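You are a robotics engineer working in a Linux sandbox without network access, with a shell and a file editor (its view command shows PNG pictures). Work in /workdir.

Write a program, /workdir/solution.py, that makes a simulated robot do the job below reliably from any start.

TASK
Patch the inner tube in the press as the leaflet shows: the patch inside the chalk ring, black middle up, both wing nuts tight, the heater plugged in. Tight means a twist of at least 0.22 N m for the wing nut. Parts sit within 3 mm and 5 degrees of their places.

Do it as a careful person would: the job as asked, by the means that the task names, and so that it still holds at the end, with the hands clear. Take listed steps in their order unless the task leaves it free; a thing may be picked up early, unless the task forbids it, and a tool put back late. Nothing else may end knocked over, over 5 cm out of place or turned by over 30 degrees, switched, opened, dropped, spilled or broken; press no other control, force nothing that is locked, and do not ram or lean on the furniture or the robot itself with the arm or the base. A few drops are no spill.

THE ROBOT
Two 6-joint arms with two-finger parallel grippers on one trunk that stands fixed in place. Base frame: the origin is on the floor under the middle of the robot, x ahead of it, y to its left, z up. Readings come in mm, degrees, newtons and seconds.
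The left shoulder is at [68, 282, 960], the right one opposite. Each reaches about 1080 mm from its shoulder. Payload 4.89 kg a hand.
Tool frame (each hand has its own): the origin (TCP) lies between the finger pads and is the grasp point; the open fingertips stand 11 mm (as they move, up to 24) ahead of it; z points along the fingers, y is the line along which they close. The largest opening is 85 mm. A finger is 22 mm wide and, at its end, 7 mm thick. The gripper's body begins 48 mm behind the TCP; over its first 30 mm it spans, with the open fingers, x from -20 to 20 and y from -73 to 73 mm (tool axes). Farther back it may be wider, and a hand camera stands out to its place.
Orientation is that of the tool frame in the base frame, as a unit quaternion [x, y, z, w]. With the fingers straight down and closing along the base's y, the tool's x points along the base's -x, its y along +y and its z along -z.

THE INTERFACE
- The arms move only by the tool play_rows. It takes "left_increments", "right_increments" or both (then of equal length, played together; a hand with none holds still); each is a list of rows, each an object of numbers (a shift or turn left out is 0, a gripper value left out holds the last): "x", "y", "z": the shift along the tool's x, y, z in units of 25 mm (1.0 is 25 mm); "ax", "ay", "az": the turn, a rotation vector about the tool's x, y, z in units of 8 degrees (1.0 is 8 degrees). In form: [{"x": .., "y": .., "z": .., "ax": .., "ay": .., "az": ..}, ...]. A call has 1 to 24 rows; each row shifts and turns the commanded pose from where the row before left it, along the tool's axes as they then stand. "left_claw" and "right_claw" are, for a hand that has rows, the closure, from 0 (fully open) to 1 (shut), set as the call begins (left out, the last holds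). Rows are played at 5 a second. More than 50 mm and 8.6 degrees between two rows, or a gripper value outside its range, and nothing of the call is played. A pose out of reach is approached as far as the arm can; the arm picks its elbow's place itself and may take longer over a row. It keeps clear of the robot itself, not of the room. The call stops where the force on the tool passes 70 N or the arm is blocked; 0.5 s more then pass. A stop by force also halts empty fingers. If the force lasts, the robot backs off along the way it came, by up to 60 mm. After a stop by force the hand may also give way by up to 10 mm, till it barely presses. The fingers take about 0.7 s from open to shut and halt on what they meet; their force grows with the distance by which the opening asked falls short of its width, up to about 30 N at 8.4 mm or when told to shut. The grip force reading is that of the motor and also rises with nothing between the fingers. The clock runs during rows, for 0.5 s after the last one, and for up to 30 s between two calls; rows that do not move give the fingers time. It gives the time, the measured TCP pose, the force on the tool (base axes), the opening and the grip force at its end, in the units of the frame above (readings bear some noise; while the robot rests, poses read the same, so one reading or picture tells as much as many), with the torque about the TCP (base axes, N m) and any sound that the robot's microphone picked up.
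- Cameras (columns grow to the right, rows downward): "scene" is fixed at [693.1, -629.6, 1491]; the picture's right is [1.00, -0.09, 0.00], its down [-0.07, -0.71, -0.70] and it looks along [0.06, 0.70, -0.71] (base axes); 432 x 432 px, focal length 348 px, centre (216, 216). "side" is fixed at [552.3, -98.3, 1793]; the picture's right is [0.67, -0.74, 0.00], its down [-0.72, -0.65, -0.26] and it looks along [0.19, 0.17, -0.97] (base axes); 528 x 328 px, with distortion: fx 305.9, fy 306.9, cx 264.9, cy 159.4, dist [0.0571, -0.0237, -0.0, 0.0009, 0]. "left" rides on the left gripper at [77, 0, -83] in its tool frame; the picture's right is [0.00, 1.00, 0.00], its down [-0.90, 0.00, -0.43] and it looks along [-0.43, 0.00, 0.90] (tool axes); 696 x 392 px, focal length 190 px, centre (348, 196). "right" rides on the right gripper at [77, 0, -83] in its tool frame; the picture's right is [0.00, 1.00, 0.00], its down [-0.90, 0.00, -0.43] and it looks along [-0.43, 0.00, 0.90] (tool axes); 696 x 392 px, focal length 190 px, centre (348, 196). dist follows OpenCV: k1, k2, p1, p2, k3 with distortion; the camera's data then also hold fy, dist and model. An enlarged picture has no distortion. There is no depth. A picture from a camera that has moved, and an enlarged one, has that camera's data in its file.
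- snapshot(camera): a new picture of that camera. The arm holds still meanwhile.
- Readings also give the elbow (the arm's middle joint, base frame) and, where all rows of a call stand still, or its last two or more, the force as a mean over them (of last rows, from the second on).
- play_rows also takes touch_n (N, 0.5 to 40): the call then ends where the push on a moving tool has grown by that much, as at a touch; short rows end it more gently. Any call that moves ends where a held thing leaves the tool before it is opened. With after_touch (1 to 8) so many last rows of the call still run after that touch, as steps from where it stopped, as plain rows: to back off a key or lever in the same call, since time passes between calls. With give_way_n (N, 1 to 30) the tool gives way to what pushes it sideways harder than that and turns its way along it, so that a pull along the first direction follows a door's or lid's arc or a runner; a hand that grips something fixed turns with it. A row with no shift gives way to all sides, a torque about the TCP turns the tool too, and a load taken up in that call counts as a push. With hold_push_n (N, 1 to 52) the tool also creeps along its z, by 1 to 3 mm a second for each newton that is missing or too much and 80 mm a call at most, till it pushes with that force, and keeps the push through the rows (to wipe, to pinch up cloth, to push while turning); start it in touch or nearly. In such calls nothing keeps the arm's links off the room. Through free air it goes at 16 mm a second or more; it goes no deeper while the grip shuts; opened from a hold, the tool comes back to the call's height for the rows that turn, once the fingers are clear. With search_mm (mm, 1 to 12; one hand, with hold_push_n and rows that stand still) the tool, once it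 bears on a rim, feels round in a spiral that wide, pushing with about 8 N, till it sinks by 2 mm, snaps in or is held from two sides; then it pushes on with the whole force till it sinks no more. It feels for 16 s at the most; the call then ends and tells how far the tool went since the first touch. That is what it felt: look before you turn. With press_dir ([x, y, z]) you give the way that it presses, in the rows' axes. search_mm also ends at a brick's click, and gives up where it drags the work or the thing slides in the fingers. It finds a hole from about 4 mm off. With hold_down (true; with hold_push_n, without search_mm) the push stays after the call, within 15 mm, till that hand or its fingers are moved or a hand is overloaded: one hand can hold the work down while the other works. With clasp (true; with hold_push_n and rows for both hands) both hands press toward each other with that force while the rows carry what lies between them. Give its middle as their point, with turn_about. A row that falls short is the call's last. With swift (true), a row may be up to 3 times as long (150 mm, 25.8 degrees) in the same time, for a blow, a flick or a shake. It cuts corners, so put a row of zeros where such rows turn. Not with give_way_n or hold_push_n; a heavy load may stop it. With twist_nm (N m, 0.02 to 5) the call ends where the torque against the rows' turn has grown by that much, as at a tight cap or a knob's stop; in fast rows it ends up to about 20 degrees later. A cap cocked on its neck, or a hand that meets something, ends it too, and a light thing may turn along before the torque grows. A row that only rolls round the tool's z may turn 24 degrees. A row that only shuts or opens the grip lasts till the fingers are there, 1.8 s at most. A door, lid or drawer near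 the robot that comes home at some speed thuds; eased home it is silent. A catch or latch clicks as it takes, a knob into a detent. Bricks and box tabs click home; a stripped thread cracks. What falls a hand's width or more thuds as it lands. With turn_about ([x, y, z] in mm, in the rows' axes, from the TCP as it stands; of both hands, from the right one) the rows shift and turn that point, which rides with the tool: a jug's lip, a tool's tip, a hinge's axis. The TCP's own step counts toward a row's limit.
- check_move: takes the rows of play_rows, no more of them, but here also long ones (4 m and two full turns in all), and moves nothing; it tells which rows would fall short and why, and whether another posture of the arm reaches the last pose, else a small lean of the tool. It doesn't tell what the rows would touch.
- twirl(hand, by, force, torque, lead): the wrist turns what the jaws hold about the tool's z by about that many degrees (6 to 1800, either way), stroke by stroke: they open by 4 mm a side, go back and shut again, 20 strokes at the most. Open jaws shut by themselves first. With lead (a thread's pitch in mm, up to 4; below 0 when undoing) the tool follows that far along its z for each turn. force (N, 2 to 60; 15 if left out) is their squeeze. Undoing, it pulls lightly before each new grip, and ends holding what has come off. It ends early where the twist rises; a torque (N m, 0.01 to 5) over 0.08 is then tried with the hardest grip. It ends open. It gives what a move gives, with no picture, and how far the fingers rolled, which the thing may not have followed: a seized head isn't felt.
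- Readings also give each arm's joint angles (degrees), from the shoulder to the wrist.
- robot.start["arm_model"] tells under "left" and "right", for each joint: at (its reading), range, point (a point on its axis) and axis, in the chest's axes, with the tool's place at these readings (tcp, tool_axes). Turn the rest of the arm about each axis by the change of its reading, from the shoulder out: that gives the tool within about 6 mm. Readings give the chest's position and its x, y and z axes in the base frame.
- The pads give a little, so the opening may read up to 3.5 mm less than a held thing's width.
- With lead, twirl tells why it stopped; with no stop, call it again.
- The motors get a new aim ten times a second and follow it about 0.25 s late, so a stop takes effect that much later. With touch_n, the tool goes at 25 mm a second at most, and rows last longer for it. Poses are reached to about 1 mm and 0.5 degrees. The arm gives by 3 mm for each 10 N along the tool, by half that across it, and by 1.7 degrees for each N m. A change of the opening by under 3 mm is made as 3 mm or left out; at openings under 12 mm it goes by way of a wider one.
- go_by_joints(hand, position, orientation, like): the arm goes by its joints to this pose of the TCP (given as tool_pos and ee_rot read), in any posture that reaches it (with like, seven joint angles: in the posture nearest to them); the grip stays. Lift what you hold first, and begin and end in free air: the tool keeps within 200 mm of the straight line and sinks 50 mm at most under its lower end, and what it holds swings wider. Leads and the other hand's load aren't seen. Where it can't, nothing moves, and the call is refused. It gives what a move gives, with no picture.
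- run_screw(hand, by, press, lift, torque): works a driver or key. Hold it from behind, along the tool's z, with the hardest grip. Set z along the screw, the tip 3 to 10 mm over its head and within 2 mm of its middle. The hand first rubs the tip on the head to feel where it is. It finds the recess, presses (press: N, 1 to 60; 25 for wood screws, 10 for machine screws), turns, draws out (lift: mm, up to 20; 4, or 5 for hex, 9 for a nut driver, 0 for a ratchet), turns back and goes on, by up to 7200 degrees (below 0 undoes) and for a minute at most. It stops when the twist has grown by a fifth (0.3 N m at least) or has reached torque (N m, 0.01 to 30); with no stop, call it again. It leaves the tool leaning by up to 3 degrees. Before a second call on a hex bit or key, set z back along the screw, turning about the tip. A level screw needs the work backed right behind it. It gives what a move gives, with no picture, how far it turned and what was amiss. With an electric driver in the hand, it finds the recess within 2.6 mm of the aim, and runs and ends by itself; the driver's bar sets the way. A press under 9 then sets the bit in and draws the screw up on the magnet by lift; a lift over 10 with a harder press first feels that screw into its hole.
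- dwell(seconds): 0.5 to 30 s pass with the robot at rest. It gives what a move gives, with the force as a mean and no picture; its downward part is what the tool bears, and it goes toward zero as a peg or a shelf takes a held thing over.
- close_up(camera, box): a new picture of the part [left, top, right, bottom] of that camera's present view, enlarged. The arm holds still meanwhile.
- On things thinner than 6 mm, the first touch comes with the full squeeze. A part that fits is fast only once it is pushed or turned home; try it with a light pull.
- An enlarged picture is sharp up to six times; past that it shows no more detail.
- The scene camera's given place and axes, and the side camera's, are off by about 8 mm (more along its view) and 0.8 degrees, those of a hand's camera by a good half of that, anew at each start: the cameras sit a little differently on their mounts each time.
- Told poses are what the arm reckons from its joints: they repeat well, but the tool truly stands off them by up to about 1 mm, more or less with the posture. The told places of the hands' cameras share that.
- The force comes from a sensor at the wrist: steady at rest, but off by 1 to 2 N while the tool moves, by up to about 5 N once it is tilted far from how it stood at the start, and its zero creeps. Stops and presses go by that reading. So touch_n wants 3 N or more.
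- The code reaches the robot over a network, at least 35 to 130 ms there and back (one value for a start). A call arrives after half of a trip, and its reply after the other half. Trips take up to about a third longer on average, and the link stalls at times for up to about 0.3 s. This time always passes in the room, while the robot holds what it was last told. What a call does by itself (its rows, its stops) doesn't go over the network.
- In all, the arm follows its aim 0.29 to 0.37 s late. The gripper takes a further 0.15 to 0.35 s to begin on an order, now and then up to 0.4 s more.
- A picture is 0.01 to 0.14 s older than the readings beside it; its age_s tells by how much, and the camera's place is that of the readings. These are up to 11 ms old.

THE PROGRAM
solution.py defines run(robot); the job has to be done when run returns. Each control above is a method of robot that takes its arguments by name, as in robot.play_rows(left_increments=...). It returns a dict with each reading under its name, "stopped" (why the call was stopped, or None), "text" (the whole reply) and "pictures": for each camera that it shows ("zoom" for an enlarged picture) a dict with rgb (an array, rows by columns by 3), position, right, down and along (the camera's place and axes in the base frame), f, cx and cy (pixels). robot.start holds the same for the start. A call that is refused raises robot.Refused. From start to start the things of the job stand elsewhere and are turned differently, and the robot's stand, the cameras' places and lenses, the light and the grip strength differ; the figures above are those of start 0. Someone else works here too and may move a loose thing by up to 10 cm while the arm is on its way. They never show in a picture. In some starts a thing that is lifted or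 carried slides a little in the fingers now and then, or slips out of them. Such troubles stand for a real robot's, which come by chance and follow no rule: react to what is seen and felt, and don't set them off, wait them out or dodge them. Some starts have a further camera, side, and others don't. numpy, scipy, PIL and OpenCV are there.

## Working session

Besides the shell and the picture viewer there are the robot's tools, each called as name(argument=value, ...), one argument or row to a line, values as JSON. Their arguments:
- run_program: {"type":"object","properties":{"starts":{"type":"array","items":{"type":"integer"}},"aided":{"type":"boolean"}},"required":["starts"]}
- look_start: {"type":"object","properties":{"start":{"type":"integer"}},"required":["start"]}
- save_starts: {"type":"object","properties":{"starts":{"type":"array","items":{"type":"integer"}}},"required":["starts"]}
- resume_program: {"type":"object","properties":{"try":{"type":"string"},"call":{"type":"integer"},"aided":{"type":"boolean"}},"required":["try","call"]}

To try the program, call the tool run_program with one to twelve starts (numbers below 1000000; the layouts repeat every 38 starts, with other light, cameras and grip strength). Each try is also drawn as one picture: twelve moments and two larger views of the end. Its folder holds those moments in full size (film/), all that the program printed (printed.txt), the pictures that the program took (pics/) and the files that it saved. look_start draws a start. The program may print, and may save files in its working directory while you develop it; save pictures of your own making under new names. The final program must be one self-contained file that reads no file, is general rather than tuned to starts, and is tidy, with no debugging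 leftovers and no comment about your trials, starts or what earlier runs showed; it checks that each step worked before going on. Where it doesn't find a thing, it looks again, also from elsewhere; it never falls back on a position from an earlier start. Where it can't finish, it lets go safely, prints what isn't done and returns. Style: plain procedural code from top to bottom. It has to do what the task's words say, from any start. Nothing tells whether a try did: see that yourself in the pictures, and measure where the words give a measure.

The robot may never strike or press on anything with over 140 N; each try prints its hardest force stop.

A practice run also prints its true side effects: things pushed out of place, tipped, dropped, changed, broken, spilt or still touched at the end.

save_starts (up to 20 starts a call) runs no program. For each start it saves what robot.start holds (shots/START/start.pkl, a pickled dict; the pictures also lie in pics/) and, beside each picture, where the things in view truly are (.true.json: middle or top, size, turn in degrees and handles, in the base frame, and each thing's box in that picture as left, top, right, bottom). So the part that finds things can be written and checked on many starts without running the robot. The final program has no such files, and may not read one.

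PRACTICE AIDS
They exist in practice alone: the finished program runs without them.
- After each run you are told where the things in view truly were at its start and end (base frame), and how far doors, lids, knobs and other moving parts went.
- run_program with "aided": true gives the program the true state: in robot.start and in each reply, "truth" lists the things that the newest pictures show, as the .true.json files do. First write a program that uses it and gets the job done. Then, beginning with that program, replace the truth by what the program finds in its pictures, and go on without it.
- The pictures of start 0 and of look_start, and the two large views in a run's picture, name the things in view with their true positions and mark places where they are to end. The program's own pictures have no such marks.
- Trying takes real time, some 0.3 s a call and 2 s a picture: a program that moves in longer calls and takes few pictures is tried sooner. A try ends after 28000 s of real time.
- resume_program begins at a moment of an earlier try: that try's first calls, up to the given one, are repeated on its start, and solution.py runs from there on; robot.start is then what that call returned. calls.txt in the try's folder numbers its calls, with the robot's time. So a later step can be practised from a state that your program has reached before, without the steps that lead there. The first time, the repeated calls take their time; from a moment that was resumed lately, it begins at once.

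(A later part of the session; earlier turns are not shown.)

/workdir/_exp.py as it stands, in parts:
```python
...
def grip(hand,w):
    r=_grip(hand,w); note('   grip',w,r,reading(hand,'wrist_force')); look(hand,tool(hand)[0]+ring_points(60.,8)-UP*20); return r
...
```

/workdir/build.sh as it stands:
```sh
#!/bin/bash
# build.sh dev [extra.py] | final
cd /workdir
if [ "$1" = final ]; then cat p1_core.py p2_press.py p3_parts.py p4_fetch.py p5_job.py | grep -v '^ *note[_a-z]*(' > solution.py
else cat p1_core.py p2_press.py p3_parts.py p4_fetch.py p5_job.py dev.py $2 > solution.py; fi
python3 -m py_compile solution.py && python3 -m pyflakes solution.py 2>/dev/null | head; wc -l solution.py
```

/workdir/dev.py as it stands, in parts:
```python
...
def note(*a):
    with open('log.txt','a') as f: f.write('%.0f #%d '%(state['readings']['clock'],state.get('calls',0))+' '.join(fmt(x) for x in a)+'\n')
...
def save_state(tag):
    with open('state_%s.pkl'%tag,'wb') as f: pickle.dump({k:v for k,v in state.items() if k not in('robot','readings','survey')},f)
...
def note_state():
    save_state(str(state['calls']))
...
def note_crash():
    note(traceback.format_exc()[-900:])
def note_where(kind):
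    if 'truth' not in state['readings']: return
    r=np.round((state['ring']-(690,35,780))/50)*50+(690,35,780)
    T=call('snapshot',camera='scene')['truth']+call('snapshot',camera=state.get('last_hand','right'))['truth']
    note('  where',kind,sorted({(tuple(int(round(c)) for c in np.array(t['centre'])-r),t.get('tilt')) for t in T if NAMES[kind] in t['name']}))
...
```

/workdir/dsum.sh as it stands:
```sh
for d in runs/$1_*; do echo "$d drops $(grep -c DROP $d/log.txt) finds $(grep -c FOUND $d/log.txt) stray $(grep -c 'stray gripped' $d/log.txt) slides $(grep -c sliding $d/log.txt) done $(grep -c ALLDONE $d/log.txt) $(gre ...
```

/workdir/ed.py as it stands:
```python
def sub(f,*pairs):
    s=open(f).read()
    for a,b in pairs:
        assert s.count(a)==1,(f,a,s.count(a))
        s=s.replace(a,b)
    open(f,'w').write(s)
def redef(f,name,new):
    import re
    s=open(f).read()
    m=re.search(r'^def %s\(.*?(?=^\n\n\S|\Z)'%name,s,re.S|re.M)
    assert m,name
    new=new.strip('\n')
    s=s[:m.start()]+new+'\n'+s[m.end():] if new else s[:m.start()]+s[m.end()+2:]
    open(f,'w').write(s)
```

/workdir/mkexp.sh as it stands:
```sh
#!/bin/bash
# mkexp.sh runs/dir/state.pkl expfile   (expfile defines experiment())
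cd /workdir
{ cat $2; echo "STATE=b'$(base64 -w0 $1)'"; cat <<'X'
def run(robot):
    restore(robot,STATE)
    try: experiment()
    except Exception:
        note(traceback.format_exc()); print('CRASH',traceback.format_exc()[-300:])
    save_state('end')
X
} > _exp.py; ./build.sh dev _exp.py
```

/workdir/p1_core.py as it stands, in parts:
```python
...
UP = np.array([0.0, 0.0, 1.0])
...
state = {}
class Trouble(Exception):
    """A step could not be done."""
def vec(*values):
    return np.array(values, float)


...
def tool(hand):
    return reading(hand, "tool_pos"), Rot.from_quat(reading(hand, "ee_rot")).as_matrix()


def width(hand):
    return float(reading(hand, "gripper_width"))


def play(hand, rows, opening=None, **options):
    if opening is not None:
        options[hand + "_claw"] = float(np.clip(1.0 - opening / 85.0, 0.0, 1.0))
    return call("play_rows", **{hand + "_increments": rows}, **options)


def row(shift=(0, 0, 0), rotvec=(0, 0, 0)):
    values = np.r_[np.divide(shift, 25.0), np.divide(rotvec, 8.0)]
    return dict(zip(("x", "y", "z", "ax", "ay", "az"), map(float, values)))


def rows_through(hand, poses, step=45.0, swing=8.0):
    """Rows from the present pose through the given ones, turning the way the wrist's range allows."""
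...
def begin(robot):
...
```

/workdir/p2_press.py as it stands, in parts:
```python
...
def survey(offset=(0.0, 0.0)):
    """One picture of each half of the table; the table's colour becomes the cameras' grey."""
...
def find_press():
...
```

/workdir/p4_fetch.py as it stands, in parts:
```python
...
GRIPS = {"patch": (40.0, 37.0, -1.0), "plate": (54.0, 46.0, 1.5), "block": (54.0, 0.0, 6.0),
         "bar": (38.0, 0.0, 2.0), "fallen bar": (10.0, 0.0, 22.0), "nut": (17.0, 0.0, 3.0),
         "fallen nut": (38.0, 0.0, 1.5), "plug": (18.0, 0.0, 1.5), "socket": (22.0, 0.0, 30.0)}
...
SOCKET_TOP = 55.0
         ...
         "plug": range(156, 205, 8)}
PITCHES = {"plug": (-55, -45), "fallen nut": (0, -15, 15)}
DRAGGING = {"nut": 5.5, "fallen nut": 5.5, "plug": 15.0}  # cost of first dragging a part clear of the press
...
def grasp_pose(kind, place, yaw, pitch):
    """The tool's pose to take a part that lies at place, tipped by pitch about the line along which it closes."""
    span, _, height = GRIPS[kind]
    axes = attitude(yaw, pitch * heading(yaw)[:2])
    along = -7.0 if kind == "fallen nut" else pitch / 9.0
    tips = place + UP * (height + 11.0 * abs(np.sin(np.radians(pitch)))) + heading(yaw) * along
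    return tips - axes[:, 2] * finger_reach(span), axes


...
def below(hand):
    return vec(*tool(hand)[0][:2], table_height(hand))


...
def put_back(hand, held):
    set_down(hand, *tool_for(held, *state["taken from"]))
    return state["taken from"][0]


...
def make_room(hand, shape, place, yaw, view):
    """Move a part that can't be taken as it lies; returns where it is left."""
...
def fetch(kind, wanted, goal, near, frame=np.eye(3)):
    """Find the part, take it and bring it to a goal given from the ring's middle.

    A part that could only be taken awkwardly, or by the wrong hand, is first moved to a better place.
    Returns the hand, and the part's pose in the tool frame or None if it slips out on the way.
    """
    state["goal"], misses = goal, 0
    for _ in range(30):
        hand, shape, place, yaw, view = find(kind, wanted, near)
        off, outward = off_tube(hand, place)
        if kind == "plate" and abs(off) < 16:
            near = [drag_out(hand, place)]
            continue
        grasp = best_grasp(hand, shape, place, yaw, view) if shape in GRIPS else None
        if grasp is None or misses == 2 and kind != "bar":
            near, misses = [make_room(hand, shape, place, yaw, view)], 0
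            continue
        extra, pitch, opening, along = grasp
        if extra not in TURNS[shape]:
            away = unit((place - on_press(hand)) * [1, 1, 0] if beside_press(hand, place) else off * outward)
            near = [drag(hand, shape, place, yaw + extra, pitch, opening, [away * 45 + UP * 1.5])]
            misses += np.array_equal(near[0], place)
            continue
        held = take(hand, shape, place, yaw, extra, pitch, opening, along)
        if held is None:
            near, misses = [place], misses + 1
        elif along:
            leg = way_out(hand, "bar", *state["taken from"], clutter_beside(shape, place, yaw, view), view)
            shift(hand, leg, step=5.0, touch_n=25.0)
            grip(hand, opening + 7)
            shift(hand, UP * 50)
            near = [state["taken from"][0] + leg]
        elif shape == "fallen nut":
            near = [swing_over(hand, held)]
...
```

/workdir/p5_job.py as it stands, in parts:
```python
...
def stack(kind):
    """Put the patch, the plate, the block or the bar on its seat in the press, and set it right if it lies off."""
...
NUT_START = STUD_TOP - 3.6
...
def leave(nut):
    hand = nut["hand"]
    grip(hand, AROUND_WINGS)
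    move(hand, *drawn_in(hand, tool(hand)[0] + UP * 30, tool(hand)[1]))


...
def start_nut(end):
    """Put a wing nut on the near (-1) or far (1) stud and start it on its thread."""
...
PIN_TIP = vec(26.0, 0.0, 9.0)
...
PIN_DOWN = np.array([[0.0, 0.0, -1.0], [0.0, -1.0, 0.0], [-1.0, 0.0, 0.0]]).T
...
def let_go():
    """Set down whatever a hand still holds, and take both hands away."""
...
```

```bash
cd /workdir; cat > x_drop7.py <<'E'

import random
random.seed(os.urandom(8))
LEFT=dict(nut=4,plug=2)
_fetch=fetch
def fetch(kind,*a,**k):
    state['kind']=kind
    return _fetch(kind,*a,**k)
_find=find
def find(kind,*a):
    r=_find(kind,*a)
    if kind in LEFT: note('FOUND',r[1],r[2]-state['ring']); note_where(kind)
    return r
_carry=carry
def carry(hand,place,axes):
    kind=state['kind']
    if LEFT.get(kind,0)<=0: return _carry(hand,place,axes)
    LEFT[kind]-=1
    global follow
    _follow=follow; k=[random.randint(4,10)]
    def fake(hand,poses,*a,**o):
        rows=rows_through(hand,poses,25.0)
        if k[0]>len(rows):
            k[0]-=len(rows); return _follow(hand,poses,*a,**o)
        if k[0]>1: play(hand,rows[:k[0]-1])
        w=width(hand); play(hand,rows[k[0]-1:k[0]]+[row()]*5,w+10)
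        note('DROP',kind,tool(hand)[0]-state['ring']); grip(hand,GRIPS[kind][1]); note_where(kind); note_state()
        return 'left the tool'
    follow=fake
    try: return _carry(hand,place,axes)
    finally: follow=_follow

def run(robot):
    begin(robot)
    try:
        find_press()
        for step in ("patch","plate","block","bar"):
            note('STEP',step); stack(step); state["done"].append(step)
        near,held=[],None
        while held is None:
            hand,held=fetch('nut','right',vec(-54,0,NUT_START+8),near); near=[below(hand)]
        put_back(hand,held); held=None; survey()
        while held is None:
            hand,held=fetch("plug","right",UP*(SOCKET_TOP+12)-PIN_DOWN@PIN_TIP,[],PIN_DOWN)
            if held is None: survey()
        put_back(hand,held)
        note('ALLDONE')
    except Exception: note_crash()
    let_go()
    save_state('end')
E
./build.sh dev x_drop7.py
```

```text
1764 solution.py
```

run_program(
  starts=[181,182,183,184,185,186,188,190],
  aided=true,
)

```text
start 181: the program ran to its end; ended at 537 s after 318 calls; force stops 0; side effects: none; picture: runs/112_start181/film.png
truly, at the start (base frame, mm): rubber patch middle [726.0, 66.0, 761.0], turned -95.0 degrees; round mould plate middle [791.0, 162.0, 744.0], turned -158.0 degrees; heater block middle [806.0, 289.0, 762.0], turned -10.0 degrees; clamp bar middle [896.0, -359.0, 745.0], turned -176.0 degrees; wing nut middle [689.0, -407.0, 750.0], turned -135.0 degrees; wing nut middle [722.0, -51.0, 750.0], turned 125.0 degrees; heater plug middle [980.0, -188.0, 749.0], turned 82.0 degrees; patch rest middle [726.0, 66.0, 750.0], turned -95.0 degrees
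truly, at the end (base frame, mm): rubber patch middle [841.0, -64.0, 781.0], turned -129.0 degrees; round mould plate middle [840.0, -65.0, 787.0], turned -152.0 degrees; heater block middle [841.0, -66.0, 813.0], turned -90.0 degrees; clamp bar middle [840.0, -65.0, 822.0], turned -90.0 degrees; wing nut middle [689.0, -407.0, 750.0], turned -135.0 degrees; wing nut middle [734.0, -104.0, 750.0], turned -176.0 degrees; heater plug middle [966.0, -160.0, 751.0], turned -41.0 degrees; blue lead middle [729.0, 461.0, 743.0]; orange lead middle [729.0, 559.0, 743.0]

start 182: the program ran to its end; ended at 694 s after 379 calls; force stops 0; side effects: none; picture: runs/112_start182/film.png
truly, at the start (base frame, mm): rubber patch middle [741.0, 56.0, 761.0], turned -62.0 degrees; round mould plate middle [701.0, 93.0, 744.0], turned 140.0 degrees; heater block middle [733.0, 194.0, 762.0], turned 92.0 degrees; clamp bar middle [802.0, -321.0, 745.0], turned 114.0 degrees; wing nut middle [713.0, -161.0, 750.0], turned 164.0 degrees; wing nut middle [669.0, 111.0, 750.0], turned -95.0 degrees; heater plug middle [997.0, -200.0, 749.0], turned 83.0 degrees; patch rest middle [741.0, 56.0, 750.0], turned -62.0 degrees
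truly, at the end (base frame, mm): rubber patch middle [840.0, -65.0, 781.0], turned -83.0 degrees; round mould plate middle [840.0, -66.0, 787.0], turned 160.0 degrees; heater block middle [840.0, -66.0, 813.0], turned 90.0 degrees; clamp bar middle [840.0, -65.0, 822.0], turned 90.0 degrees; wing nut middle [687.0, -272.0, 748.0], turned -3.0 degrees; wing nut middle [734.0, -202.0, 750.0], turned 96.0 degrees; heater plug middle [969.0, -174.0, 751.0], turned -37.0 degrees; blue lead middle [729.0, 461.0, 743.0]; orange lead middle [729.0, 559.0, 743.0]

start 183: the program ran to its end; ended at 522 s after 302 calls; force stops 0; side effects: none; picture: runs/112_start183/film.png
truly, at the start (base frame, mm): rubber patch middle [584.0, 62.0, 761.0], turned -105.0 degrees; round mould plate middle [600.0, -39.0, 744.0], turned 87.0 degrees; heater block middle [651.0, 274.0, 762.0], turned 161.0 degrees; clamp bar middle [618.0, -201.0, 745.0], turned -67.0 degrees; wing nut middle [651.0, -107.0, 750.0], turned 112.0 degrees; wing nut middle [647.0, -309.0, 750.0], turned -99.0 degrees; heater plug middle [903.0, -144.0, 749.0], turned 89.0 degrees; patch rest middle [584.0, 62.0, 750.0], turned -105.0 degrees
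truly, at the end (base frame, mm): rubber patch middle [740.0, -15.0, 781.0], turned -141.0 degrees; round mould plate middle [740.0, -15.0, 787.0], turned 64.0 degrees; heater block middle [740.0, -15.0, 813.0], turned 89.0 degrees; clamp bar middle [740.0, -15.0, 822.0], turned -90.0 degrees; wing nut middle [618.0, -205.0, 748.0], turned 76.0 degrees; wing nut middle [687.0, -177.0, 750.0], turned -99.0 degrees; heater plug middle [873.0, -110.0, 751.0], turned -41.0 degrees; blue lead middle [629.0, 511.0, 743.0]; orange lead middle [629.0, 609.0, 743.0]; blue plug middle [726.0, 488.0, 746.0], turned -90.0 degrees; blue plug middle [726.0, 534.0, 746.0], turned -90.0 degrees; orange plug middle [726.0, 586.0, 746.0], turned -90.0 degrees

start 184: the program ran to its end; ended at 473 s after 278 calls; force stops 0; side effects: none; picture: runs/112_start184/film.png
truly, at the start (base frame, mm): rubber patch middle [643.0, 69.0, 761.0], turned -97.0 degrees; round mould plate middle [643.0, -26.0, 744.0], turned 29.0 degrees; heater block middle [728.0, 244.0, 762.0], turned -104.0 degrees; clamp bar middle [680.0, -386.0, 745.0], turned -88.0 degrees; wing nut middle [665.0, -117.0, 750.0], turned 49.0 degrees; wing nut middle [698.0, -225.0, 750.0], turned -85.0 degrees; heater plug middle [909.0, -139.0, 749.0], turned 88.0 degrees; patch rest middle [643.0, 69.0, 750.0], turned -97.0 degrees; blue plug middle [776.0, 438.0, 746.0], turned -90.0 degrees; blue lead middle [679.0, 461.0, 743.0]; blue plug middle [776.0, 484.0, 746.0], turned -90.0 degrees; orange plug middle [776.0, 536.0, 746.0], turned -90.0 degrees
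truly, at the end (base frame, mm): rubber patch middle [790.0, -65.0, 781.0], turned -134.0 degrees; round mould plate middle [790.0, -65.0, 787.0], turned 3.0 degrees; heater block middle [790.0, -66.0, 813.0], turned -90.0 degrees; clamp bar middle [790.0, -65.0, 822.0], turned -90.0 degrees; wing nut middle [676.0, -66.0, 750.0], turned 11.0 degrees; wing nut middle [698.0, -225.0, 750.0], turned -85.0 degrees; heater plug middle [915.0, -124.0, 753.0], turned -49.0 degrees; blue lead middle [679.0, 461.0, 743.0]; orange lead middle [679.0, 559.0, 743.0]; blue plug middle [776.0, 438.0, 746.0], turned -90.0 degrees; blue plug middle [776.0, 484.0, 746.0], turned -90.0 degrees

start 185: the program ran to its end; ended at 514 s after 295 calls; force stops 0; side effects: none; picture: runs/112_start185/film.png
truly, at the start (base frame, mm): rubber patch middle [680.0, 95.0, 761.0], turned -110.0 degrees; round mould plate middle [666.0, 286.0, 744.0], turned -178.0 degrees; heater block middle [840.0, 343.0, 762.0], turned -1.0 degrees; clamp bar middle [740.0, -321.0, 745.0], turned 160.0 degrees; wing nut middle [685.0, -89.0, 750.0], turned -141.0 degrees; wing nut middle [728.0, -192.0, 750.0], turned 84.0 degrees; heater plug middle [940.0, -154.0, 749.0], turned 87.0 degrees; blue lead middle [729.0, 511.0, 743.0]; blue plug middle [826.0, 488.0, 746.0], turned -90.0 degrees; blue plug middle [826.0, 534.0, 746.0], turned -90.0 degrees; patch rest middle [680.0, 95.0, 750.0], turned -110.0 degrees; orange lead middle [729.0, 609.0, 743.0]; orange plug middle [826.0, 586.0, 746.0], turned -90.0 degrees; orange plug middle [826.0, 632.0, 746.0], turned -90.0 degrees
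truly, at the end (base frame, mm): rubber patch middle [840.0, -15.0, 781.0], turned -133.0 degrees; round mould plate middle [841.0, -15.0, 787.0], turned -174.0 degrees; heater block middle [840.0, -16.0, 813.0], turned -90.0 degrees; clamp bar middle [840.0, -15.0, 822.0], turned 90.0 degrees; wing nut middle [731.0, -98.0, 748.0], turned -135.0 degrees; wing nut middle [749.0, -159.0, 750.0], turned 85.0 degrees; heater plug middle [935.0, -148.0, 751.0], turned -15.0 degrees; blue lead middle [729.0, 511.0, 743.0]; orange lead middle [729.0, 609.0, 743.0]

start 186: the program ran to its end; ended at 1296 s after 618 calls; force stops 0; side effects: none; picture: runs/112_start186/film.png
truly, at the start (base frame, mm): rubber patch middle [659.0, 66.0, 761.0], turned -71.0 degrees; round mould plate middle [706.0, 180.0, 744.0], turned 145.0 degrees; heater block middle [650.0, 275.0, 762.0], turned -86.0 degrees; clamp bar middle [573.0, -353.0, 745.0], turned -5.0 degrees; wing nut middle [599.0, -215.0, 750.0], turned -92.0 degrees; wing nut middle [670.0, -213.0, 750.0], turned 157.0 degrees; heater plug middle [869.0, -143.0, 749.0], turned 95.0 degrees; patch rest middle [659.0, 66.0, 750.0], turned -71.0 degrees
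truly, at the end (base frame, mm): rubber patch middle [740.0, -64.0, 781.0], turned -107.0 degrees; round mould plate middle [740.0, -65.0, 787.0], turned 150.0 degrees; heater block middle [739.0, -65.0, 813.0], turned -90.0 degrees; clamp bar middle [740.0, -66.0, 822.0], turned 90.0 degrees; wing nut middle [545.0, -187.0, 748.0], turned -99.0 degrees; wing nut middle [585.0, -39.0, 747.0], turned 178.0 degrees; heater plug middle [869.0, -143.0, 749.0], turned 95.0 degrees; blue lead middle [629.0, 461.0, 743.0]; orange lead middle [629.0, 559.0, 743.0]; blue plug middle [726.0, 438.0, 746.0], turned -90.0 degrees; blue plug middle [726.0, 484.0, 746.0], turned -90.0 degrees; orange plug middle [726.0, 536.0, 746.0], turned -90.0 degrees; orange plug middle [726.0, 582.0, 746.0], turned -90.0 degrees

start 188: the program ran to its end; ended at 500 s after 297 calls; force stops 0; side effects: none; picture: runs/112_start188/film.png
truly, at the start (base frame, mm): rubber patch middle [706.0, 171.0, 761.0], turned -88.0 degrees; round mould plate middle [794.0, 164.0, 744.0], turned -20.0 degrees; heater block middle [682.0, 385.0, 762.0], turned 173.0 degrees; clamp bar middle [842.0, -358.0, 745.0], turned -90.0 degrees; wing nut middle [761.0, -159.0, 750.0], turned -71.0 degrees; wing nut middle [686.0, -3.0, 750.0], turned -175.0 degrees; heater plug middle [946.0, -140.0, 749.0], turned 95.0 degrees; patch rest middle [706.0, 171.0, 750.0], turned -88.0 degrees
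truly, at the end (base frame, mm): rubber patch middle [841.0, -15.0, 781.0], turned -126.0 degrees; round mould plate middle [840.0, -15.0, 787.0], turned -16.0 degrees; heater block middle [840.0, -15.0, 813.0], turned 90.0 degrees; clamp bar middle [839.0, -15.0, 822.0], turned -90.0 degrees; wing nut middle [763.0, -146.0, 750.0], turned -52.0 degrees; wing nut middle [740.0, 13.0, 748.0], turned -135.0 degrees; heater plug middle [941.0, -121.0, 752.0], turned -24.0 degrees; blue lead middle [729.0, 511.0, 743.0]; orange lead middle [729.0, 609.0, 743.0]

start 190: the program ran to its end; ended at 539 s after 321 calls; force stops 0; side effects: none; picture: runs/112_start190/film.png
truly, at the start (base frame, mm): rubber patch middle [625.0, 129.0, 761.0], turned -68.0 degrees; round mould plate middle [695.0, 226.0, 744.0], turned -110.0 degrees; heater block middle [655.0, 346.0, 762.0], turned -139.0 degrees; clamp bar middle [672.0, -249.0, 745.0], turned 61.0 degrees; wing nut middle [634.0, -76.0, 750.0], turned -149.0 degrees; wing nut middle [637.0, 67.0, 750.0], turned 177.0 degrees; heater plug middle [939.0, -129.0, 749.0], turned 91.0 degrees; patch rest middle [625.0, 129.0, 750.0], turned -68.0 degrees; blue lead middle [679.0, 511.0, 743.0]; blue plug middle [776.0, 488.0, 746.0], turned -90.0 degrees; blue plug middle [776.0, 534.0, 746.0], turned -90.0 degrees; orange plug middle [776.0, 586.0, 746.0], turned -90.0 degrees; orange lead middle [679.0, 609.0, 743.0]
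truly, at the end (base frame, mm): rubber patch middle [790.0, -16.0, 781.0], turned -104.0 degrees; round mould plate middle [791.0, -16.0, 787.0], turned -152.0 degrees; heater block middle [790.0, -15.0, 813.0], turned -90.0 degrees; clamp bar middle [790.0, -15.0, 822.0], turned 90.0 degrees; wing nut middle [690.0, -19.0, 750.0], turned 13.0 degrees; wing nut middle [697.0, 161.0, 748.0], turned 159.0 degrees; heater plug middle [915.0, -116.0, 752.0], turned -34.0 degrees; blue lead middle [679.0, 511.0, 743.0]; blue plug middle [776.0, 488.0, 746.0], turned -90.0 degrees
```

```bash
cd /workdir && bash dsum.sh 112; grep -v "likely\|truth\|yield\|stack\|hover\|reached" runs/112_start186/log.txt | sed -n '/placed bar/,$p' | cut -c1-150 | head -70; grep -n "def play" -A28 p1_core.py
```

```text
runs/112_start181 drops 6 finds 9 stray 0 slides 0 done 1 
runs/112_start182 drops 6 finds 13 stray 0 slides 0 done 1 
runs/112_start183 drops 6 finds 10 stray 0 slides 0 done 1 
runs/112_start184 drops 6 finds 8 stray 0 slides 0 done 1 
runs/112_start185 drops 6 finds 8 stray 0 slides 0 done 1 
runs/112_start186 drops 2 finds 32 stray 0 slides 1 done 0 <run_path>.Trouble: the nut could not be picked up
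runs/112_start188 drops 6 finds 8 stray 0 slides 0 done 1 
runs/112_start190 drops 6 finds 10 stray 0 slides 0 done 1 
199 #128 placed bar (0.80 0.79) [-0.02 -0.78 -0.00]
207 #131 inspect right ((0.74 nut [599.5 -215.6 741.0] 87.57) (0.67 nut [670.3 -212.9 741.0] 156.81))
207 #131 FOUND nut [-140.5 -150.4 -38.9]
207 #133   where nut (((-141 -150 -30) 0) ((-70 -148 -30) 0))
207 #133 grasp nut ((0.96 0 0 31.00 0) (1.02 180 0 31.00 0) (1.09 195 0 31.00 0))
221 #141 gripped nut 16.80 [32.9] [0.01 -0.32 0.15] [0.10 -0.30 0.50]
226 #144   SOUND heard: thud
226 #144 DROP nut [-116.3 -123.9 125.3]
227 #147   where nut (((-195 -122 -32) 90) ((-70 -148 -30) 0))
236 #149 inspect right ((0.69 nut [670.3 -212.9 741.0] 157.22) (0.61 fallen nut [545.2 -187.0 741.0] 171.62))
236 #149 FOUND nut [-69.7 -147.7 -38.9]
236 #151   where nut (((-195 -122 -32) 90) ((-70 -148 -30) 0))
236 #151 grasp nut ((0.67 180 0 31.00 0) (0.69 195 0 31.00 0) (1.03 180 0 24.00 0))
249 #159 gripped nut 16.80 [32.9] [0.05 -0.23 0.25] [0.10 0.30 0.80]
254 #162   SOUND heard: thud
254 #162 DROP nut [-62.6 -73.8 124.9]
255 #165   where nut (((-195 -122 -32) 90) ((-109 78 -32) 90) ((-109 79 -32) 90))
261 #167 inspect right ((0.41 fallen nut [633.3 11.1 741.0] 141.54) (0.29 fallen nut [545.4 -187.8 741.0] 172.92))
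266 #169 inspect right ((0.35 fallen nut [869.4 -149.0 741.0] 50.95) (0.33 nut [896.8 -231.0 741.0] 143.75))
270 #171 inspect right ((0.64 fallen nut [631.4 13.1 741.0] 141.35) (0.28 fallen nut [619.9 11.0 741.0] 48.30))
270 #171 FOUND fallen nut [-108.7 78.3 -38.9]
270 #173   where nut (((-195 -122 -32) 90) ((-109 78 -32) 90))
270 #173 grasp fallen nut ((5.17 180 0 45.10 0) (5.18 170 0 46.78 0) (5.28 170 0 53.78 0))
279 #177 stopped touch [626.3 17.8 768.4] [0.10 0.50 1.00]
282 #179 stopped touch [626.2 17.9 768.3] [0.70 0.50 0.70]
282 #179 gripped fallen nut 44.90 [0.10] [0.19 0.40 3.4] [0.70 0.50 0.70]
291 #183 inspect right ((0.57 fallen nut [631.8 13.0 741.0] 140.29) (0.27 fallen nut [620.2 10.6 741.0] 49.38))
291 #183 FOUND fallen nut [-108.3 78.2 -38.9]
291 #185   where nut (((-195 -122 -32) 90) ((-109 78 -32) 90))
291 #185 grasp fallen nut ((4.94 170 0 46.78 0) (5.05 170 0 53.78 0) (6.31 190 0 46.78 0))
301 #189 stopped touch [626.1 19.0 768.1] [-0.20 -0.20 1.20]
305 #192 gripped fallen nut 19.20 [32.7] [2.02 1.25 7.3] [2.10 4.6 14.0]
316 #196 inspect right ((0.60 fallen nut [623.0 8.0 741.0] 176.64) (0.29 fallen nut [617.4 -0.01 741.0] 91.42))
316 #196 FOUND fallen nut [-117.0 73.2 -38.9]
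316 #198   where nut (((-195 -122 -32) 90) ((-117 73 -32) 90))
316 #198 grasp fallen nut ((0.54 190 0 53.78 0) (0.90 190 0 46.78 0) (1.44 180 0 52.10 0))
324 #200 stopped touch [628.1 7.3 781.3] [-0.40 0.50 1.40]
324 #200 sliding fallen nut [-51.7 18.8 0.00] [1.07 -0.45 18.7] (-0.00 [0.00 0.00]) [-0.40 0.50 1.40]
329 #201 slid [-12.8 4.0 19.6] [1.30 -0.60 6.4] None
332 #202 slid [-48.1 16.7 1.98] [4.5 -1.40 8.1] None
340 #205 inspect right ((0.51 fallen nut [617.7 9.6 741.0] 173.04) (0.27 fallen nut [611.2 19.3 741.0] -96.25))
340 #205 FOUND fallen nut [-122.3 74.8 -38.9]
340 #207   where nut (((-195 -122 -32) 90) ((-123 75 -33) 124))
340 #207 grasp fallen nut ((0.55 190 0 53.78 0) (0.63 180 0 52.10 0) (0.87 180 0 45.10 0))
351 #214 gripped fallen nut 39.30 [32.6] [-0.40 -0.15 0.17] [-0.50 0.00 0.90]
364 #217 stopped touch [585.5 -62.9 767.5] [1.40 1.80 -4.0]
376 #221 inspect right ((0.57 fallen nut [544.8 -187.3 741.0] 169.82) (0.53 fallen nut [584.1 -42.2 741.0] 89.57))
376 #221 FOUND fallen nut [-155.9 23.0 -38.9]
376 #223   where nut (((-195 -122 -32) 90) ((-155 24 -33) 124))
376 #223 grasp fallen nut ((0.76 180 0 52.10 0) (0.82 190 0 53.78 0) (0.88 170 0 53.78 0))
388 #228 gripped fallen nut 39.30 [32.7] [-0.50 0.40 1.57] [-0.30 -0.20 2.50]
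398 #230 stopped touch [585.5 -64.2 766.4] [1.70 1.70 -4.3]
410 #234 inspect right ((0.59 fallen nut [545.0 -187.0 741.0] 169.70) (0.53 fallen nut [584.1 -41.3 741.0] 90.92))
410 #234 FOUND fallen nut [-156.0 23.9 -38.9]
410 #236   where nut (((-195 -122 -32) 90) ((-155 25 -33) 124))
410 #236 grasp fallen nut ((0.81 180 0 52.10 0) (0.83 190 0 53.78 0) (0.88 170 0 53.78 0))
425 #244 gripped fallen nut 39.30 [32.7] [0.33 -0.38 -0.73] [0.20 0.10 0.60]
435 #246 stopped touch [585.1 -63.4 765.1] [1.60 1.50 -3.8]
448 #251 inspect right ((0.57 fallen nut [544.9 -187.5 741.0] 169.53) (0.53 fallen nut [584.2 -41.1 741.0] 87.53))
448 #251 FOUND fallen nut [-155.8 24.1 -38.9]
448 #253   where nut (((-195 -122 -32) 90) ((-155 26 -33) 124))
448 #253 grasp fallen nut ((0.81 180 0 52.10 0) (0.86 190 0 53.78 0) (0.89 170 0 53.78 0))
463 #261 gripped fallen nut 39.30 [32.7] [0.88 -0.05 0.57] [-0.10 0.50 0.70]
473 #263 stopped touch [584.8 -62.9 766.4] [1.10 1.80 -3.7]
486 #268 inspect right ((0.56 fallen nut [545.0 -187.3 741.0] 169.94) (0.53 fallen nut [583.9 -40.7 741.0] 90.16))
486 #268 FOUND fallen nut [-156.1 24.5 -38.9]
486 #270   where nut (((-195 -122 -32) 90) ((-155 26 -33) 124))
486 #270 grasp fallen nut ((0.79 180 0 52.10 0) (0.82 190 0 53.78 0) (0.88 170 0 53.78 0))
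500 #278 gripped fallen nut 39.30 [32.7] [0.44 0.01 -0.83] [-0.10 0.70 0.00]
510 #280 stopped touch [585.0 -62.3 765.5] [1.20 1.70 -4.5]
119:def play(hand, rows, opening=None, **options):
120-    if opening is not None:
121-        options[hand + "_claw"] = float(np.clip(1.0 - opening / 85.0, 0.0, 1.0))
122-    return call("play_rows", **{hand + "_increments": rows}, **options)
123-
124-
125-def row(shift=(0, 0, 0), rotvec=(0, 0, 0)):
126-    values = np.r_[np.divide(shift, 25.0), np.divide(rotvec, 8.0)]
127-    return dict(zip(("x", "y", "z", "ax", "ay", "az"), map(float, values)))
128-
129-
130-def rows_through(hand, poses, step=45.0, swing=8.0):
131-    """Rows from the present pose through the given ones, turning the way the wrist's range allows."""
132-    def describe(place, axes):
133-        roll = wrist_roll(hand, place, axes)
134-        return np.r_[place, arm_plane(hand, place, axes)[0] + roll, yaw_and_lean(axes)[1]]
135-
136-    place, axes = tool(hand)
137-    start, rows = describe(place, axes), []
138-    for pose in poses:
139-        change = describe(*pose) - start
140-        count = int(max(1, np.ceil(np.linalg.norm(change[:3]) / step),
141-                        np.ceil((abs(change[3]) + np.linalg.norm(change[4:])) / swing)))
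142-        for k in range(1, count + 1):
143-            at = start + change * k / count
144-            next_axes = attitude(at[3], at[4:])
145-            rows.append(row(axes.T @ (at[:3] - place), Rot.from_matrix(axes.T @ next_axes).as_rotvec(degrees=True)))
146-            place, axes = at[:3], next_axes
147-        start = start + change
```

```bash
cd /workdir && python3 - <<'E'
from ed import sub,redef
sub('p4_fetch.py',
('"fallen nut": (0, -15, 15)}','"fallen nut": (25, 15, 0, -15)}'),
('along = -7.0 if kind == "fallen nut"','along = max(pitch, 0) / 3.0 - 7.0 if kind == "fallen nut"'))
E
cat > x_n.py <<'E'
_find=find
COUNT=[0]
def find(kind,*a):
    COUNT[0]+=1
    if COUNT[0]>10: raise Trouble('enough')
    r=_find(kind,*a)
    note('FOUND',r[1],r[2]-state['ring'],r[3]); note_where(kind)
    return r
def experiment():
    survey(); state['missed']=[]
    for end in (1,-1):
        nut=start_nut(end); leave(nut)
    note('ALLDONE'); let_go()
E
bash mkexp.sh runs/112_start186/state_165.pkl x_n.py; sed -n 216,222p runs/112_start186/calls.txt
```

```text
1734 solution.py
216 360.2 s play_rows
217 363.8 s play_rows
218 365.0 s play_rows
219 366.2 s play_rows
220 376.4 s play_rows
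221 376.4 s close_up
222 378.2 s snapshot
```

resume_program(
  try="112_start186",
  call=220,
  aided=true,
)

```text
start 186: the program ran to its end; ended at 621 s after 132 calls; force stops 0; side effects: none; picture: runs/113_start186/film.png
truly, at the start (base frame, mm): rubber patch middle [659.0, 66.0, 761.0], turned -71.0 degrees; round mould plate middle [706.0, 180.0, 744.0], turned 145.0 degrees; heater block middle [650.0, 275.0, 762.0], turned -86.0 degrees; clamp bar middle [573.0, -353.0, 745.0], turned -5.0 degrees; wing nut middle [599.0, -215.0, 750.0], turned -92.0 degrees; wing nut middle [670.0, -213.0, 750.0], turned 157.0 degrees; heater plug middle [869.0, -143.0, 749.0], turned 95.0 degrees; patch rest middle [659.0, 66.0, 750.0], turned -71.0 degrees
truly, at the end (base frame, mm): rubber patch middle [740.0, -64.0, 781.0], turned -107.0 degrees; round mould plate middle [740.0, -65.0, 787.0], turned 150.0 degrees; heater block middle [739.0, -65.0, 813.0], turned -90.0 degrees; clamp bar middle [740.0, -66.0, 822.0], turned 90.0 degrees; wing nut middle [794.0, -65.0, 844.0], turned -2.0 degrees; wing nut middle [686.0, -65.0, 844.0], turned 0.0 degrees; heater plug middle [869.0, -143.0, 749.0], turned 95.0 degrees; blue lead middle [629.0, 461.0, 743.0]; orange lead middle [629.0, 559.0, 743.0]; blue plug middle [726.0, 438.0, 746.0], turned -90.0 degrees; blue plug middle [726.0, 484.0, 746.0], turned -90.0 degrees; orange plug middle [726.0, 536.0, 746.0], turned -90.0 degrees; orange plug middle [726.0, 582.0, 746.0], turned -90.0 degrees
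```

```bash
cd /workdir && grep "FOUND\|where\|grasp\|gripped\|stopped\|SOUND" runs/113_start186/log.txt | cut -c1-150 | head -40
```

```text
393 #173 FOUND fallen nut [-195.2 -122.4 -38.9] 169.61
393 #175   where nut (((-195 -122 -32) 90) ((-155 24 -33) 124))
393 #175 grasp fallen nut ((0.60 170 25 53.78 0) (0.66 190 25 53.78 0) (0.93 180 25 52.10 0))
404 #180 gripped fallen nut 18.90 [32.9] [-0.13 0.48 1.23] [-1.60 1.80 5.4]
414 #184 FOUND fallen nut [-195.6 -125.8 -38.9] -172.41
414 #186   where nut (((-196 -125 -32) 90) ((-155 24 -33) 124))
414 #186 grasp fallen nut ((0.50 190 25 53.78 0) (0.51 180 25 52.10 0) (0.52 170 25 53.78 0))
424 #191 gripped fallen nut 38.80 [32.3] [0.21 0.18 0.43] [0.10 1.00 3.6]
437 #194 stopped touch [583.9 -291.6 760.8] [1.60 1.30 -4.0]
450 #198 FOUND nut [-159.0 -207.8 -38.9] 167.91
450 #200   where nut (((-159 -208 -30) 0) ((-155 24 -33) 124))
450 #200 grasp nut ((0.58 180 0 31.00 0) (0.74 195 0 31.00 0) (0.93 180 0 24.00 0))
460 #204 FOUND nut [-152.2 -126.3 -38.9] 168.50
460 #206   where nut (((-155 24 -33) 124) ((-152 -127 -30) 0))
460 #206 grasp nut ((0.58 180 0 31.00 0) (0.94 180 0 24.00 0) (0.94 195 0 31.00 0))
467 #208 stopped touch [588.3 -192.1 783.5] [0.20 0.40 1.30]
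483 #213 FOUND nut [-142.6 -123.0 -38.9] 164.20
483 #215   where nut (((-155 24 -33) 124) ((-143 -123 -30) 0))
483 #215 grasp nut ((0.78 180 0 31.00 0) (0.96 165 0 31.00 0) (1.14 180 0 24.00 0))
495 #223 gripped nut 16.80 [33.0] [-0.38 0.49 -0.05] [0.30 0.80 0.90]
506 #233 stopped touch [794.6 -65.2 862.5] [0.40 0.90 1.00]
536 #249 FOUND fallen nut [-156.3 22.9 -38.9] 88.43
536 #251   where nut (((-155 24 -33) 124) ((54 0 64) 0))
536 #251 grasp fallen nut ((0.81 180 25 52.10 0) (0.88 190 25 53.78 0) (0.91 170 25 53.78 0))
549 #257 gripped fallen nut 38.80 [32.9] [-0.17 -0.94 0.13] [-0.50 -1.40 3.5]
559 #259 stopped touch [584.4 -292.2 763.4] [1.60 2.00 -4.0]
572 #263 FOUND nut [-151.4 -223.8 -38.9] 1.10
572 #265   where nut (((-152 -224 -30) 0) ((54 0 64) 0))
572 #265 grasp nut ((0.50 0 0 31.00 0) (0.76 -15 0 31.00 0) (0.86 0 0 24.00 0))
584 #273 gripped nut 16.80 [32.6] [-0.17 -0.48 -0.65] [-0.20 0.90 0.90]
595 #283 stopped touch [686.8 -65.2 861.6] [0.60 0.30 0.40]
```

```bash
cd /workdir && python3 - <<'E'
from ed import sub,redef
sub('p4_fetch.py',
('max(pitch, 0) / 3.0 - 7.0','max(pitch, 0) / 4.5 - 7.0'),
('state["goal"], misses = goal, 0','state["goal"], misses = goal, []'),
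('''        if grasp is None or misses == 2 and kind != "bar":
            near, misses = [make_room(hand, shape, place, yaw, view)], 0''','''        if grasp is None or kind != "bar" and sum(np.linalg.norm((old - place)[:2]) < 10 for old in misses) > 1:
            near, misses = [make_room(hand, shape, place, yaw, view)], []'''),
('''            misses += np.array_equal(near[0], place)
''','''            misses.append(place)
'''),
('near, misses = [place], misses + 1','near, misses = [place], misses + [place]'))
E
sed -i 's/LEFT=dict(nut=4,plug=2)/LEFT=dict(nut=6,plug=1)/; s/random.randint(4,10)/random.randint(5,10)/' x_drop7.py; ./build.sh dev x_drop7.py
```

```text
1764 solution.py
```

run_program(
  starts=[20,58,96,191,192,193,194,195],
  aided=true,
)

```text
start 20: the program ran to its end; ended at 988 s after 467 calls; force stops 0; side effects: none; picture: runs/114_start20/film.png
truly, at the start (base frame, mm): rubber patch middle [587.0, 115.0, 761.0], turned -58.0 degrees; round mould plate middle [684.0, 71.0, 744.0], turned 0.0 degrees; heater block middle [660.0, 243.0, 762.0], turned -126.0 degrees; clamp bar middle [605.0, -115.0, 745.0], turned -27.0 degrees; wing nut middle [853.0, -267.0, 748.0], turned 32.0 degrees; wing nut middle [574.0, -319.0, 750.0], turned 70.0 degrees; heater plug middle [858.0, -195.0, 749.0], turned 87.0 degrees; patch rest middle [587.0, 115.0, 750.0], turned -58.0 degrees; blue lead middle [629.0, 461.0, 743.0]; blue plug middle [726.0, 438.0, 746.0], turned -90.0 degrees; blue plug middle [726.0, 484.0, 746.0], turned -90.0 degrees
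truly, at the end (base frame, mm): rubber patch middle [740.0, -65.0, 781.0], turned -95.0 degrees; round mould plate middle [739.0, -65.0, 787.0], turned 4.0 degrees; heater block middle [605.0, -116.0, 762.0], turned -28.0 degrees; clamp bar middle [739.0, -65.0, 796.0], turned -91.0 degrees; wing nut middle [853.0, -267.0, 748.0], turned 32.0 degrees; wing nut middle [618.0, -335.0, 748.0], turned 83.0 degrees; heater plug middle [858.0, -195.0, 749.0], turned 87.0 degrees; blue lead middle [629.0, 461.0, 743.0]; orange lead middle [629.0, 559.0, 743.0]; blue plug middle [726.0, 438.0, 746.0], turned -90.0 degrees; blue plug middle [726.0, 484.0, 746.0], turned -90.0 degrees; orange plug middle [726.0, 536.0, 746.0], turned -90.0 degrees; orange plug middle [726.0, 582.0, 746.0], turned -90.0 degrees

start 58: the program ran to its end; ended at 518 s after 314 calls; force stops 0; side effects: none; picture: runs/114_start58/film.png
truly, at the start (base frame, mm): rubber patch middle [587.0, 115.0, 761.0], turned -58.0 degrees; round mould plate middle [684.0, 71.0, 744.0], turned 0.0 degrees; heater block middle [660.0, 243.0, 762.0], turned -126.0 degrees; clamp bar middle [605.0, -115.0, 745.0], turned -27.0 degrees; wing nut middle [853.0, -267.0, 748.0], turned 32.0 degrees; wing nut middle [574.0, -319.0, 750.0], turned 70.0 degrees; heater plug middle [858.0, -195.0, 749.0], turned 87.0 degrees; patch rest middle [587.0, 115.0, 750.0], turned -58.0 degrees; blue lead middle [629.0, 461.0, 743.0]
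truly, at the end (base frame, mm): rubber patch middle [741.0, -65.0, 781.0], turned -95.0 degrees; round mould plate middle [742.0, -66.0, 787.0], turned 8.0 degrees; heater block middle [740.0, -65.0, 813.0], turned -90.0 degrees; clamp bar middle [740.0, -65.0, 822.0], turned -90.0 degrees; wing nut middle [854.0, -270.0, 748.0], turned 27.0 degrees; wing nut middle [591.0, -269.0, 750.0], turned -5.0 degrees; heater plug middle [833.0, -205.0, 753.0], turned -56.0 degrees; blue lead middle [629.0, 461.0, 743.0]; orange lead middle [629.0, 559.0, 743.0]; blue plug middle [726.0, 438.0, 746.0], turned -90.0 degrees; blue plug middle [726.0, 484.0, 746.0], turned -90.0 degrees; orange plug middle [726.0, 536.0, 746.0], turned -90.0 degrees; orange plug middle [726.0, 582.0, 746.0], turned -90.0 degrees

start 96: the program ran to its end; ended at 1169 s after 605 calls; force stops 1, the hardest at 78 N; side effects: none; picture: runs/114_start96/film.png
truly, at the start (base frame, mm): rubber patch middle [587.0, 115.0, 761.0], turned -58.0 degrees; round mould plate middle [684.0, 71.0, 744.0], turned 0.0 degrees; heater block middle [660.0, 243.0, 762.0], turned -126.0 degrees; clamp bar middle [605.0, -115.0, 745.0], turned -27.0 degrees; wing nut middle [853.0, -267.0, 748.0], turned 32.0 degrees; wing nut middle [574.0, -319.0, 750.0], turned 70.0 degrees; heater plug middle [858.0, -195.0, 749.0], turned 87.0 degrees; patch rest middle [587.0, 115.0, 750.0], turned -58.0 degrees; blue plug middle [726.0, 438.0, 746.0], turned -90.0 degrees; blue lead middle [629.0, 461.0, 743.0]; blue plug middle [726.0, 484.0, 746.0], turned -90.0 degrees; orange plug middle [726.0, 536.0, 746.0], turned -90.0 degrees; orange lead middle [629.0, 559.0, 743.0]; orange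 plug middle [726.0, 582.0, 746.0], turned -90.0 degrees
truly, at the end (base frame, mm): rubber patch middle [741.0, -66.0, 781.0], turned -93.0 degrees; round mould plate middle [741.0, -64.0, 787.0], turned 6.0 degrees; heater block middle [741.0, -66.0, 813.0], turned -90.0 degrees; clamp bar middle [740.0, -65.0, 822.0], turned -90.0 degrees; wing nut middle [583.0, -75.0, 750.0], turned -11.0 degrees; wing nut middle [574.0, -319.0, 750.0], turned 70.0 degrees; heater plug middle [877.0, -166.0, 751.0], turned -46.0 degrees; blue lead middle [629.0, 461.0, 743.0]; orange lead middle [629.0, 559.0, 743.0]; blue plug middle [726.0, 438.0, 746.0], turned -90.0 degrees; blue plug middle [726.0, 484.0, 746.0], turned -90.0 degrees; orange plug middle [726.0, 536.0, 746.0], turned -90.0 degrees; orange plug middle [726.0, 582.0, 746.0], turned -90.0 degrees

start 191: the program ran to its end; ended at 972 s after 558 calls; force stops 0; side effects: none; picture: runs/114_start191/film.png
truly, at the start (base frame, mm): rubber patch middle [604.0, 108.0, 761.0], turned -78.0 degrees; round mould plate middle [761.0, 135.0, 744.0], turned 122.0 degrees; heater block middle [722.0, 274.0, 762.0], turned -88.0 degrees; clamp bar middle [676.0, -339.0, 745.0], turned 102.0 degrees; wing nut middle [602.0, -29.0, 750.0], turned 21.0 degrees; wing nut middle [647.0, -210.0, 750.0], turned -19.0 degrees; heater plug middle [859.0, -194.0, 749.0], turned 95.0 degrees; blue lead middle [629.0, 461.0, 743.0]; blue plug middle [726.0, 438.0, 746.0], turned -90.0 degrees; blue plug middle [726.0, 484.0, 746.0], turned -90.0 degrees; patch rest middle [604.0, 108.0, 750.0], turned -78.0 degrees
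truly, at the end (base frame, mm): rubber patch middle [740.0, -65.0, 781.0], turned -115.0 degrees; round mould plate middle [740.0, -65.0, 787.0], turned 137.0 degrees; heater block middle [739.0, -65.0, 813.0], turned -90.0 degrees; clamp bar middle [739.0, -66.0, 822.0], turned 90.0 degrees; wing nut middle [615.0, 196.0, 747.0], turned -53.0 degrees; wing nut middle [591.0, -84.0, 750.0], turned -168.0 degrees; heater plug middle [870.0, -181.0, 752.0], turned -30.0 degrees; blue lead middle [629.0, 461.0, 743.0]; orange lead middle [629.0, 559.0, 743.0]; blue plug middle [726.0, 438.0, 746.0], turned -90.0 degrees; blue plug middle [726.0, 484.0, 746.0], turned -90.0 degrees; orange plug middle [726.0, 536.0, 746.0], turned -90.0 degrees; orange plug middle [726.0, 582.0, 746.0], turned -90.0 degrees

start 192: the program ran to its end; ended at 1089 s after 570 calls; force stops 0; side effects: none; picture: runs/114_start192/film.png
truly, at the start (base frame, mm): rubber patch middle [694.0, 38.0, 761.0], turned -85.0 degrees; round mould plate middle [623.0, 113.0, 744.0], turned -77.0 degrees; heater block middle [754.0, 178.0, 762.0], turned 77.0 degrees; clamp bar middle [699.0, -301.0, 745.0], turned 98.0 degrees; wing nut middle [684.0, -218.0, 750.0], turned -62.0 degrees; wing nut middle [757.0, -408.0, 750.0], turned -103.0 degrees; heater plug middle [946.0, -260.0, 749.0], turned 93.0 degrees; patch rest middle [694.0, 38.0, 750.0], turned -85.0 degrees; blue lead middle [679.0, 361.0, 743.0]; blue plug middle [776.0, 338.0, 746.0], turned -90.0 degrees; orange lead middle [679.0, 459.0, 743.0]; blue plug middle [776.0, 384.0, 746.0], turned -90.0 degrees; orange plug middle [776.0, 436.0, 746.0], turned -90.0 degrees
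truly, at the end (base frame, mm): rubber patch middle [790.0, -166.0, 781.0], turned -106.0 degrees; round mould plate middle [791.0, -165.0, 787.0], turned -117.0 degrees; heater block middle [791.0, -165.0, 813.0], turned 90.0 degrees; clamp bar middle [790.0, -165.0, 822.0], turned 90.0 degrees; wing nut middle [636.0, -55.0, 750.0], turned -169.0 degrees; wing nut middle [639.0, -274.0, 747.0], turned -123.0 degrees; heater plug middle [946.0, -236.0, 753.0], turned -48.0 degrees; orange lead middle [679.0, 459.0, 743.0]; blue lead middle [679.0, 361.0, 743.0]; orange plug middle [776.0, 436.0, 746.0], turned -90.0 degrees; orange plug middle [776.0, 482.0, 746.0], turned -90.0 degrees

start 193: the program ran to its end; ended at 657 s after 370 calls; force stops 0; side effects: none; picture: runs/114_start193/film.png
truly, at the start (base frame, mm): rubber patch middle [722.0, 3.0, 761.0], turned -110.0 degrees; round mould plate middle [855.0, 58.0, 744.0], turned -97.0 degrees; heater block middle [796.0, 197.0, 762.0], turned 88.0 degrees; clamp bar middle [813.0, -342.0, 745.0], turned -108.0 degrees; wing nut middle [685.0, -134.0, 750.0], turned 133.0 degrees; wing nut middle [747.0, -84.0, 750.0], turned 46.0 degrees; heater plug middle [938.0, -246.0, 749.0], turned 84.0 degrees; blue lead middle [729.0, 411.0, 743.0]; patch rest middle [722.0, 3.0, 750.0], turned -110.0 degrees; blue plug middle [826.0, 388.0, 746.0], turned -90.0 degrees; blue plug middle [826.0, 434.0, 746.0], turned -90.0 degrees; orange lead middle [729.0, 509.0, 743.0]; orange plug middle [826.0, 486.0, 746.0], turned -90.0 degrees
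truly, at the end (base frame, mm): rubber patch middle [841.0, -115.0, 781.0], turned -137.0 degrees; round mould plate middle [840.0, -116.0, 787.0], turned -63.0 degrees; heater block middle [840.0, -115.0, 813.0], turned 90.0 degrees; clamp bar middle [840.0, -115.0, 822.0], turned -90.0 degrees; wing nut middle [711.0, -124.0, 748.0], turned 137.0 degrees; wing nut middle [748.0, -84.0, 750.0], turned 23.0 degrees; heater plug middle [932.0, -232.0, 751.0], turned -22.0 degrees; blue lead middle [729.0, 411.0, 743.0]; orange lead middle [729.0, 509.0, 743.0]

start 194: the program ran to its end; ended at 858 s after 469 calls; force stops 0; side effects: none; picture: runs/114_start194/film.png
truly, at the start (base frame, mm): rubber patch middle [540.0, 226.0, 761.0], turned -110.0 degrees; round mould plate middle [695.0, 287.0, 744.0], turned -24.0 degrees; heater block middle [658.0, 412.0, 762.0], turned 66.0 degrees; clamp bar middle [577.0, -214.0, 745.0], turned 62.0 degrees; wing nut middle [562.0, 43.0, 750.0], turned 95.0 degrees; wing nut middle [505.0, 40.0, 750.0], turned 95.0 degrees; heater plug middle [777.0, -107.0, 749.0], turned 85.0 degrees; patch rest middle [540.0, 226.0, 750.0], turned -110.0 degrees; blue lead middle [579.0, 561.0, 743.0]; blue plug middle [676.0, 538.0, 746.0], turned -90.0 degrees; blue plug middle [676.0, 584.0, 746.0], turned -90.0 degrees; orange lead middle [579.0, 659.0, 743.0]; orange plug middle [676.0, 636.0, 746.0], turned -90.0 degrees
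truly, at the end (base frame, mm): rubber patch middle [692.0, 35.0, 781.0], turned -160.0 degrees; round mould plate middle [691.0, 34.0, 787.0], turned 12.0 degrees; heater block middle [690.0, 35.0, 813.0], turned 90.0 degrees; clamp bar middle [691.0, 35.0, 822.0], turned 90.0 degrees; wing nut middle [495.0, -56.0, 748.0], turned -176.0 degrees; wing nut middle [541.0, -36.0, 750.0], turned -172.0 degrees; heater plug middle [778.0, -97.0, 750.0], turned -13.0 degrees; blue lead middle [579.0, 561.0, 743.0]; blue plug middle [676.0, 538.0, 746.0], turned -90.0 degrees; patch rest middle [540.0, 226.0, 750.0], turned -110.0 degrees; orange lead middle [579.0, 659.0, 743.0]; blue plug middle [676.0, 584.0, 746.0], turned -90.0 degrees; orange plug middle [676.0, 636.0, 746.0], turned -90.0 degrees

start 195: the program ran to its end; ended at 860 s after 444 calls; force stops 0; side effects: tp nut0 on the floor; picture: runs/114_start195/film.png
truly, at the start (base frame, mm): rubber patch middle [605.0, -70.0, 761.0], turned -121.0 degrees; round mould plate middle [637.0, -12.0, 744.0], turned -83.0 degrees; heater block middle [673.0, 134.0, 762.0], turned -120.0 degrees; clamp bar middle [643.0, -425.0, 745.0], turned 42.0 degrees; wing nut middle [589.0, -143.0, 750.0], turned 162.0 degrees; wing nut middle [543.0, -236.0, 750.0], turned 112.0 degrees; heater plug middle [891.0, -307.0, 749.0], turned 93.0 degrees; patch rest middle [605.0, -70.0, 750.0], turned -121.0 degrees
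truly, at the end (base frame, mm): rubber patch middle [740.0, -165.0, 781.0], turned -142.0 degrees; round mould plate middle [740.0, -165.0, 787.0], turned -107.0 degrees; heater block middle [741.0, -165.0, 813.0], turned -90.0 degrees; clamp bar middle [740.0, -166.0, 822.0], turned 90.0 degrees; wing nut middle [-184.0, -665.0, 8.0], turned -71.0 degrees; wing nut middle [523.0, -172.0, 748.0], turned -117.0 degrees; heater plug middle [891.0, -307.0, 749.0], turned 93.0 degrees; orange lead middle [629.0, 459.0, 743.0]; blue lead middle [629.0, 361.0, 743.0]; orange plug middle [726.0, 436.0, 746.0], turned -90.0 degrees; orange plug middle [726.0, 482.0, 746.0], turned -90.0 degrees; blue plug middle [726.0, 384.0, 746.0], turned -90.0 degrees; purple plug middle [726.0, 534.0, 746.0], turned -90.0 degrees; blue plug middle [726.0, 338.0, 746.0], turned -90.0 degrees
```

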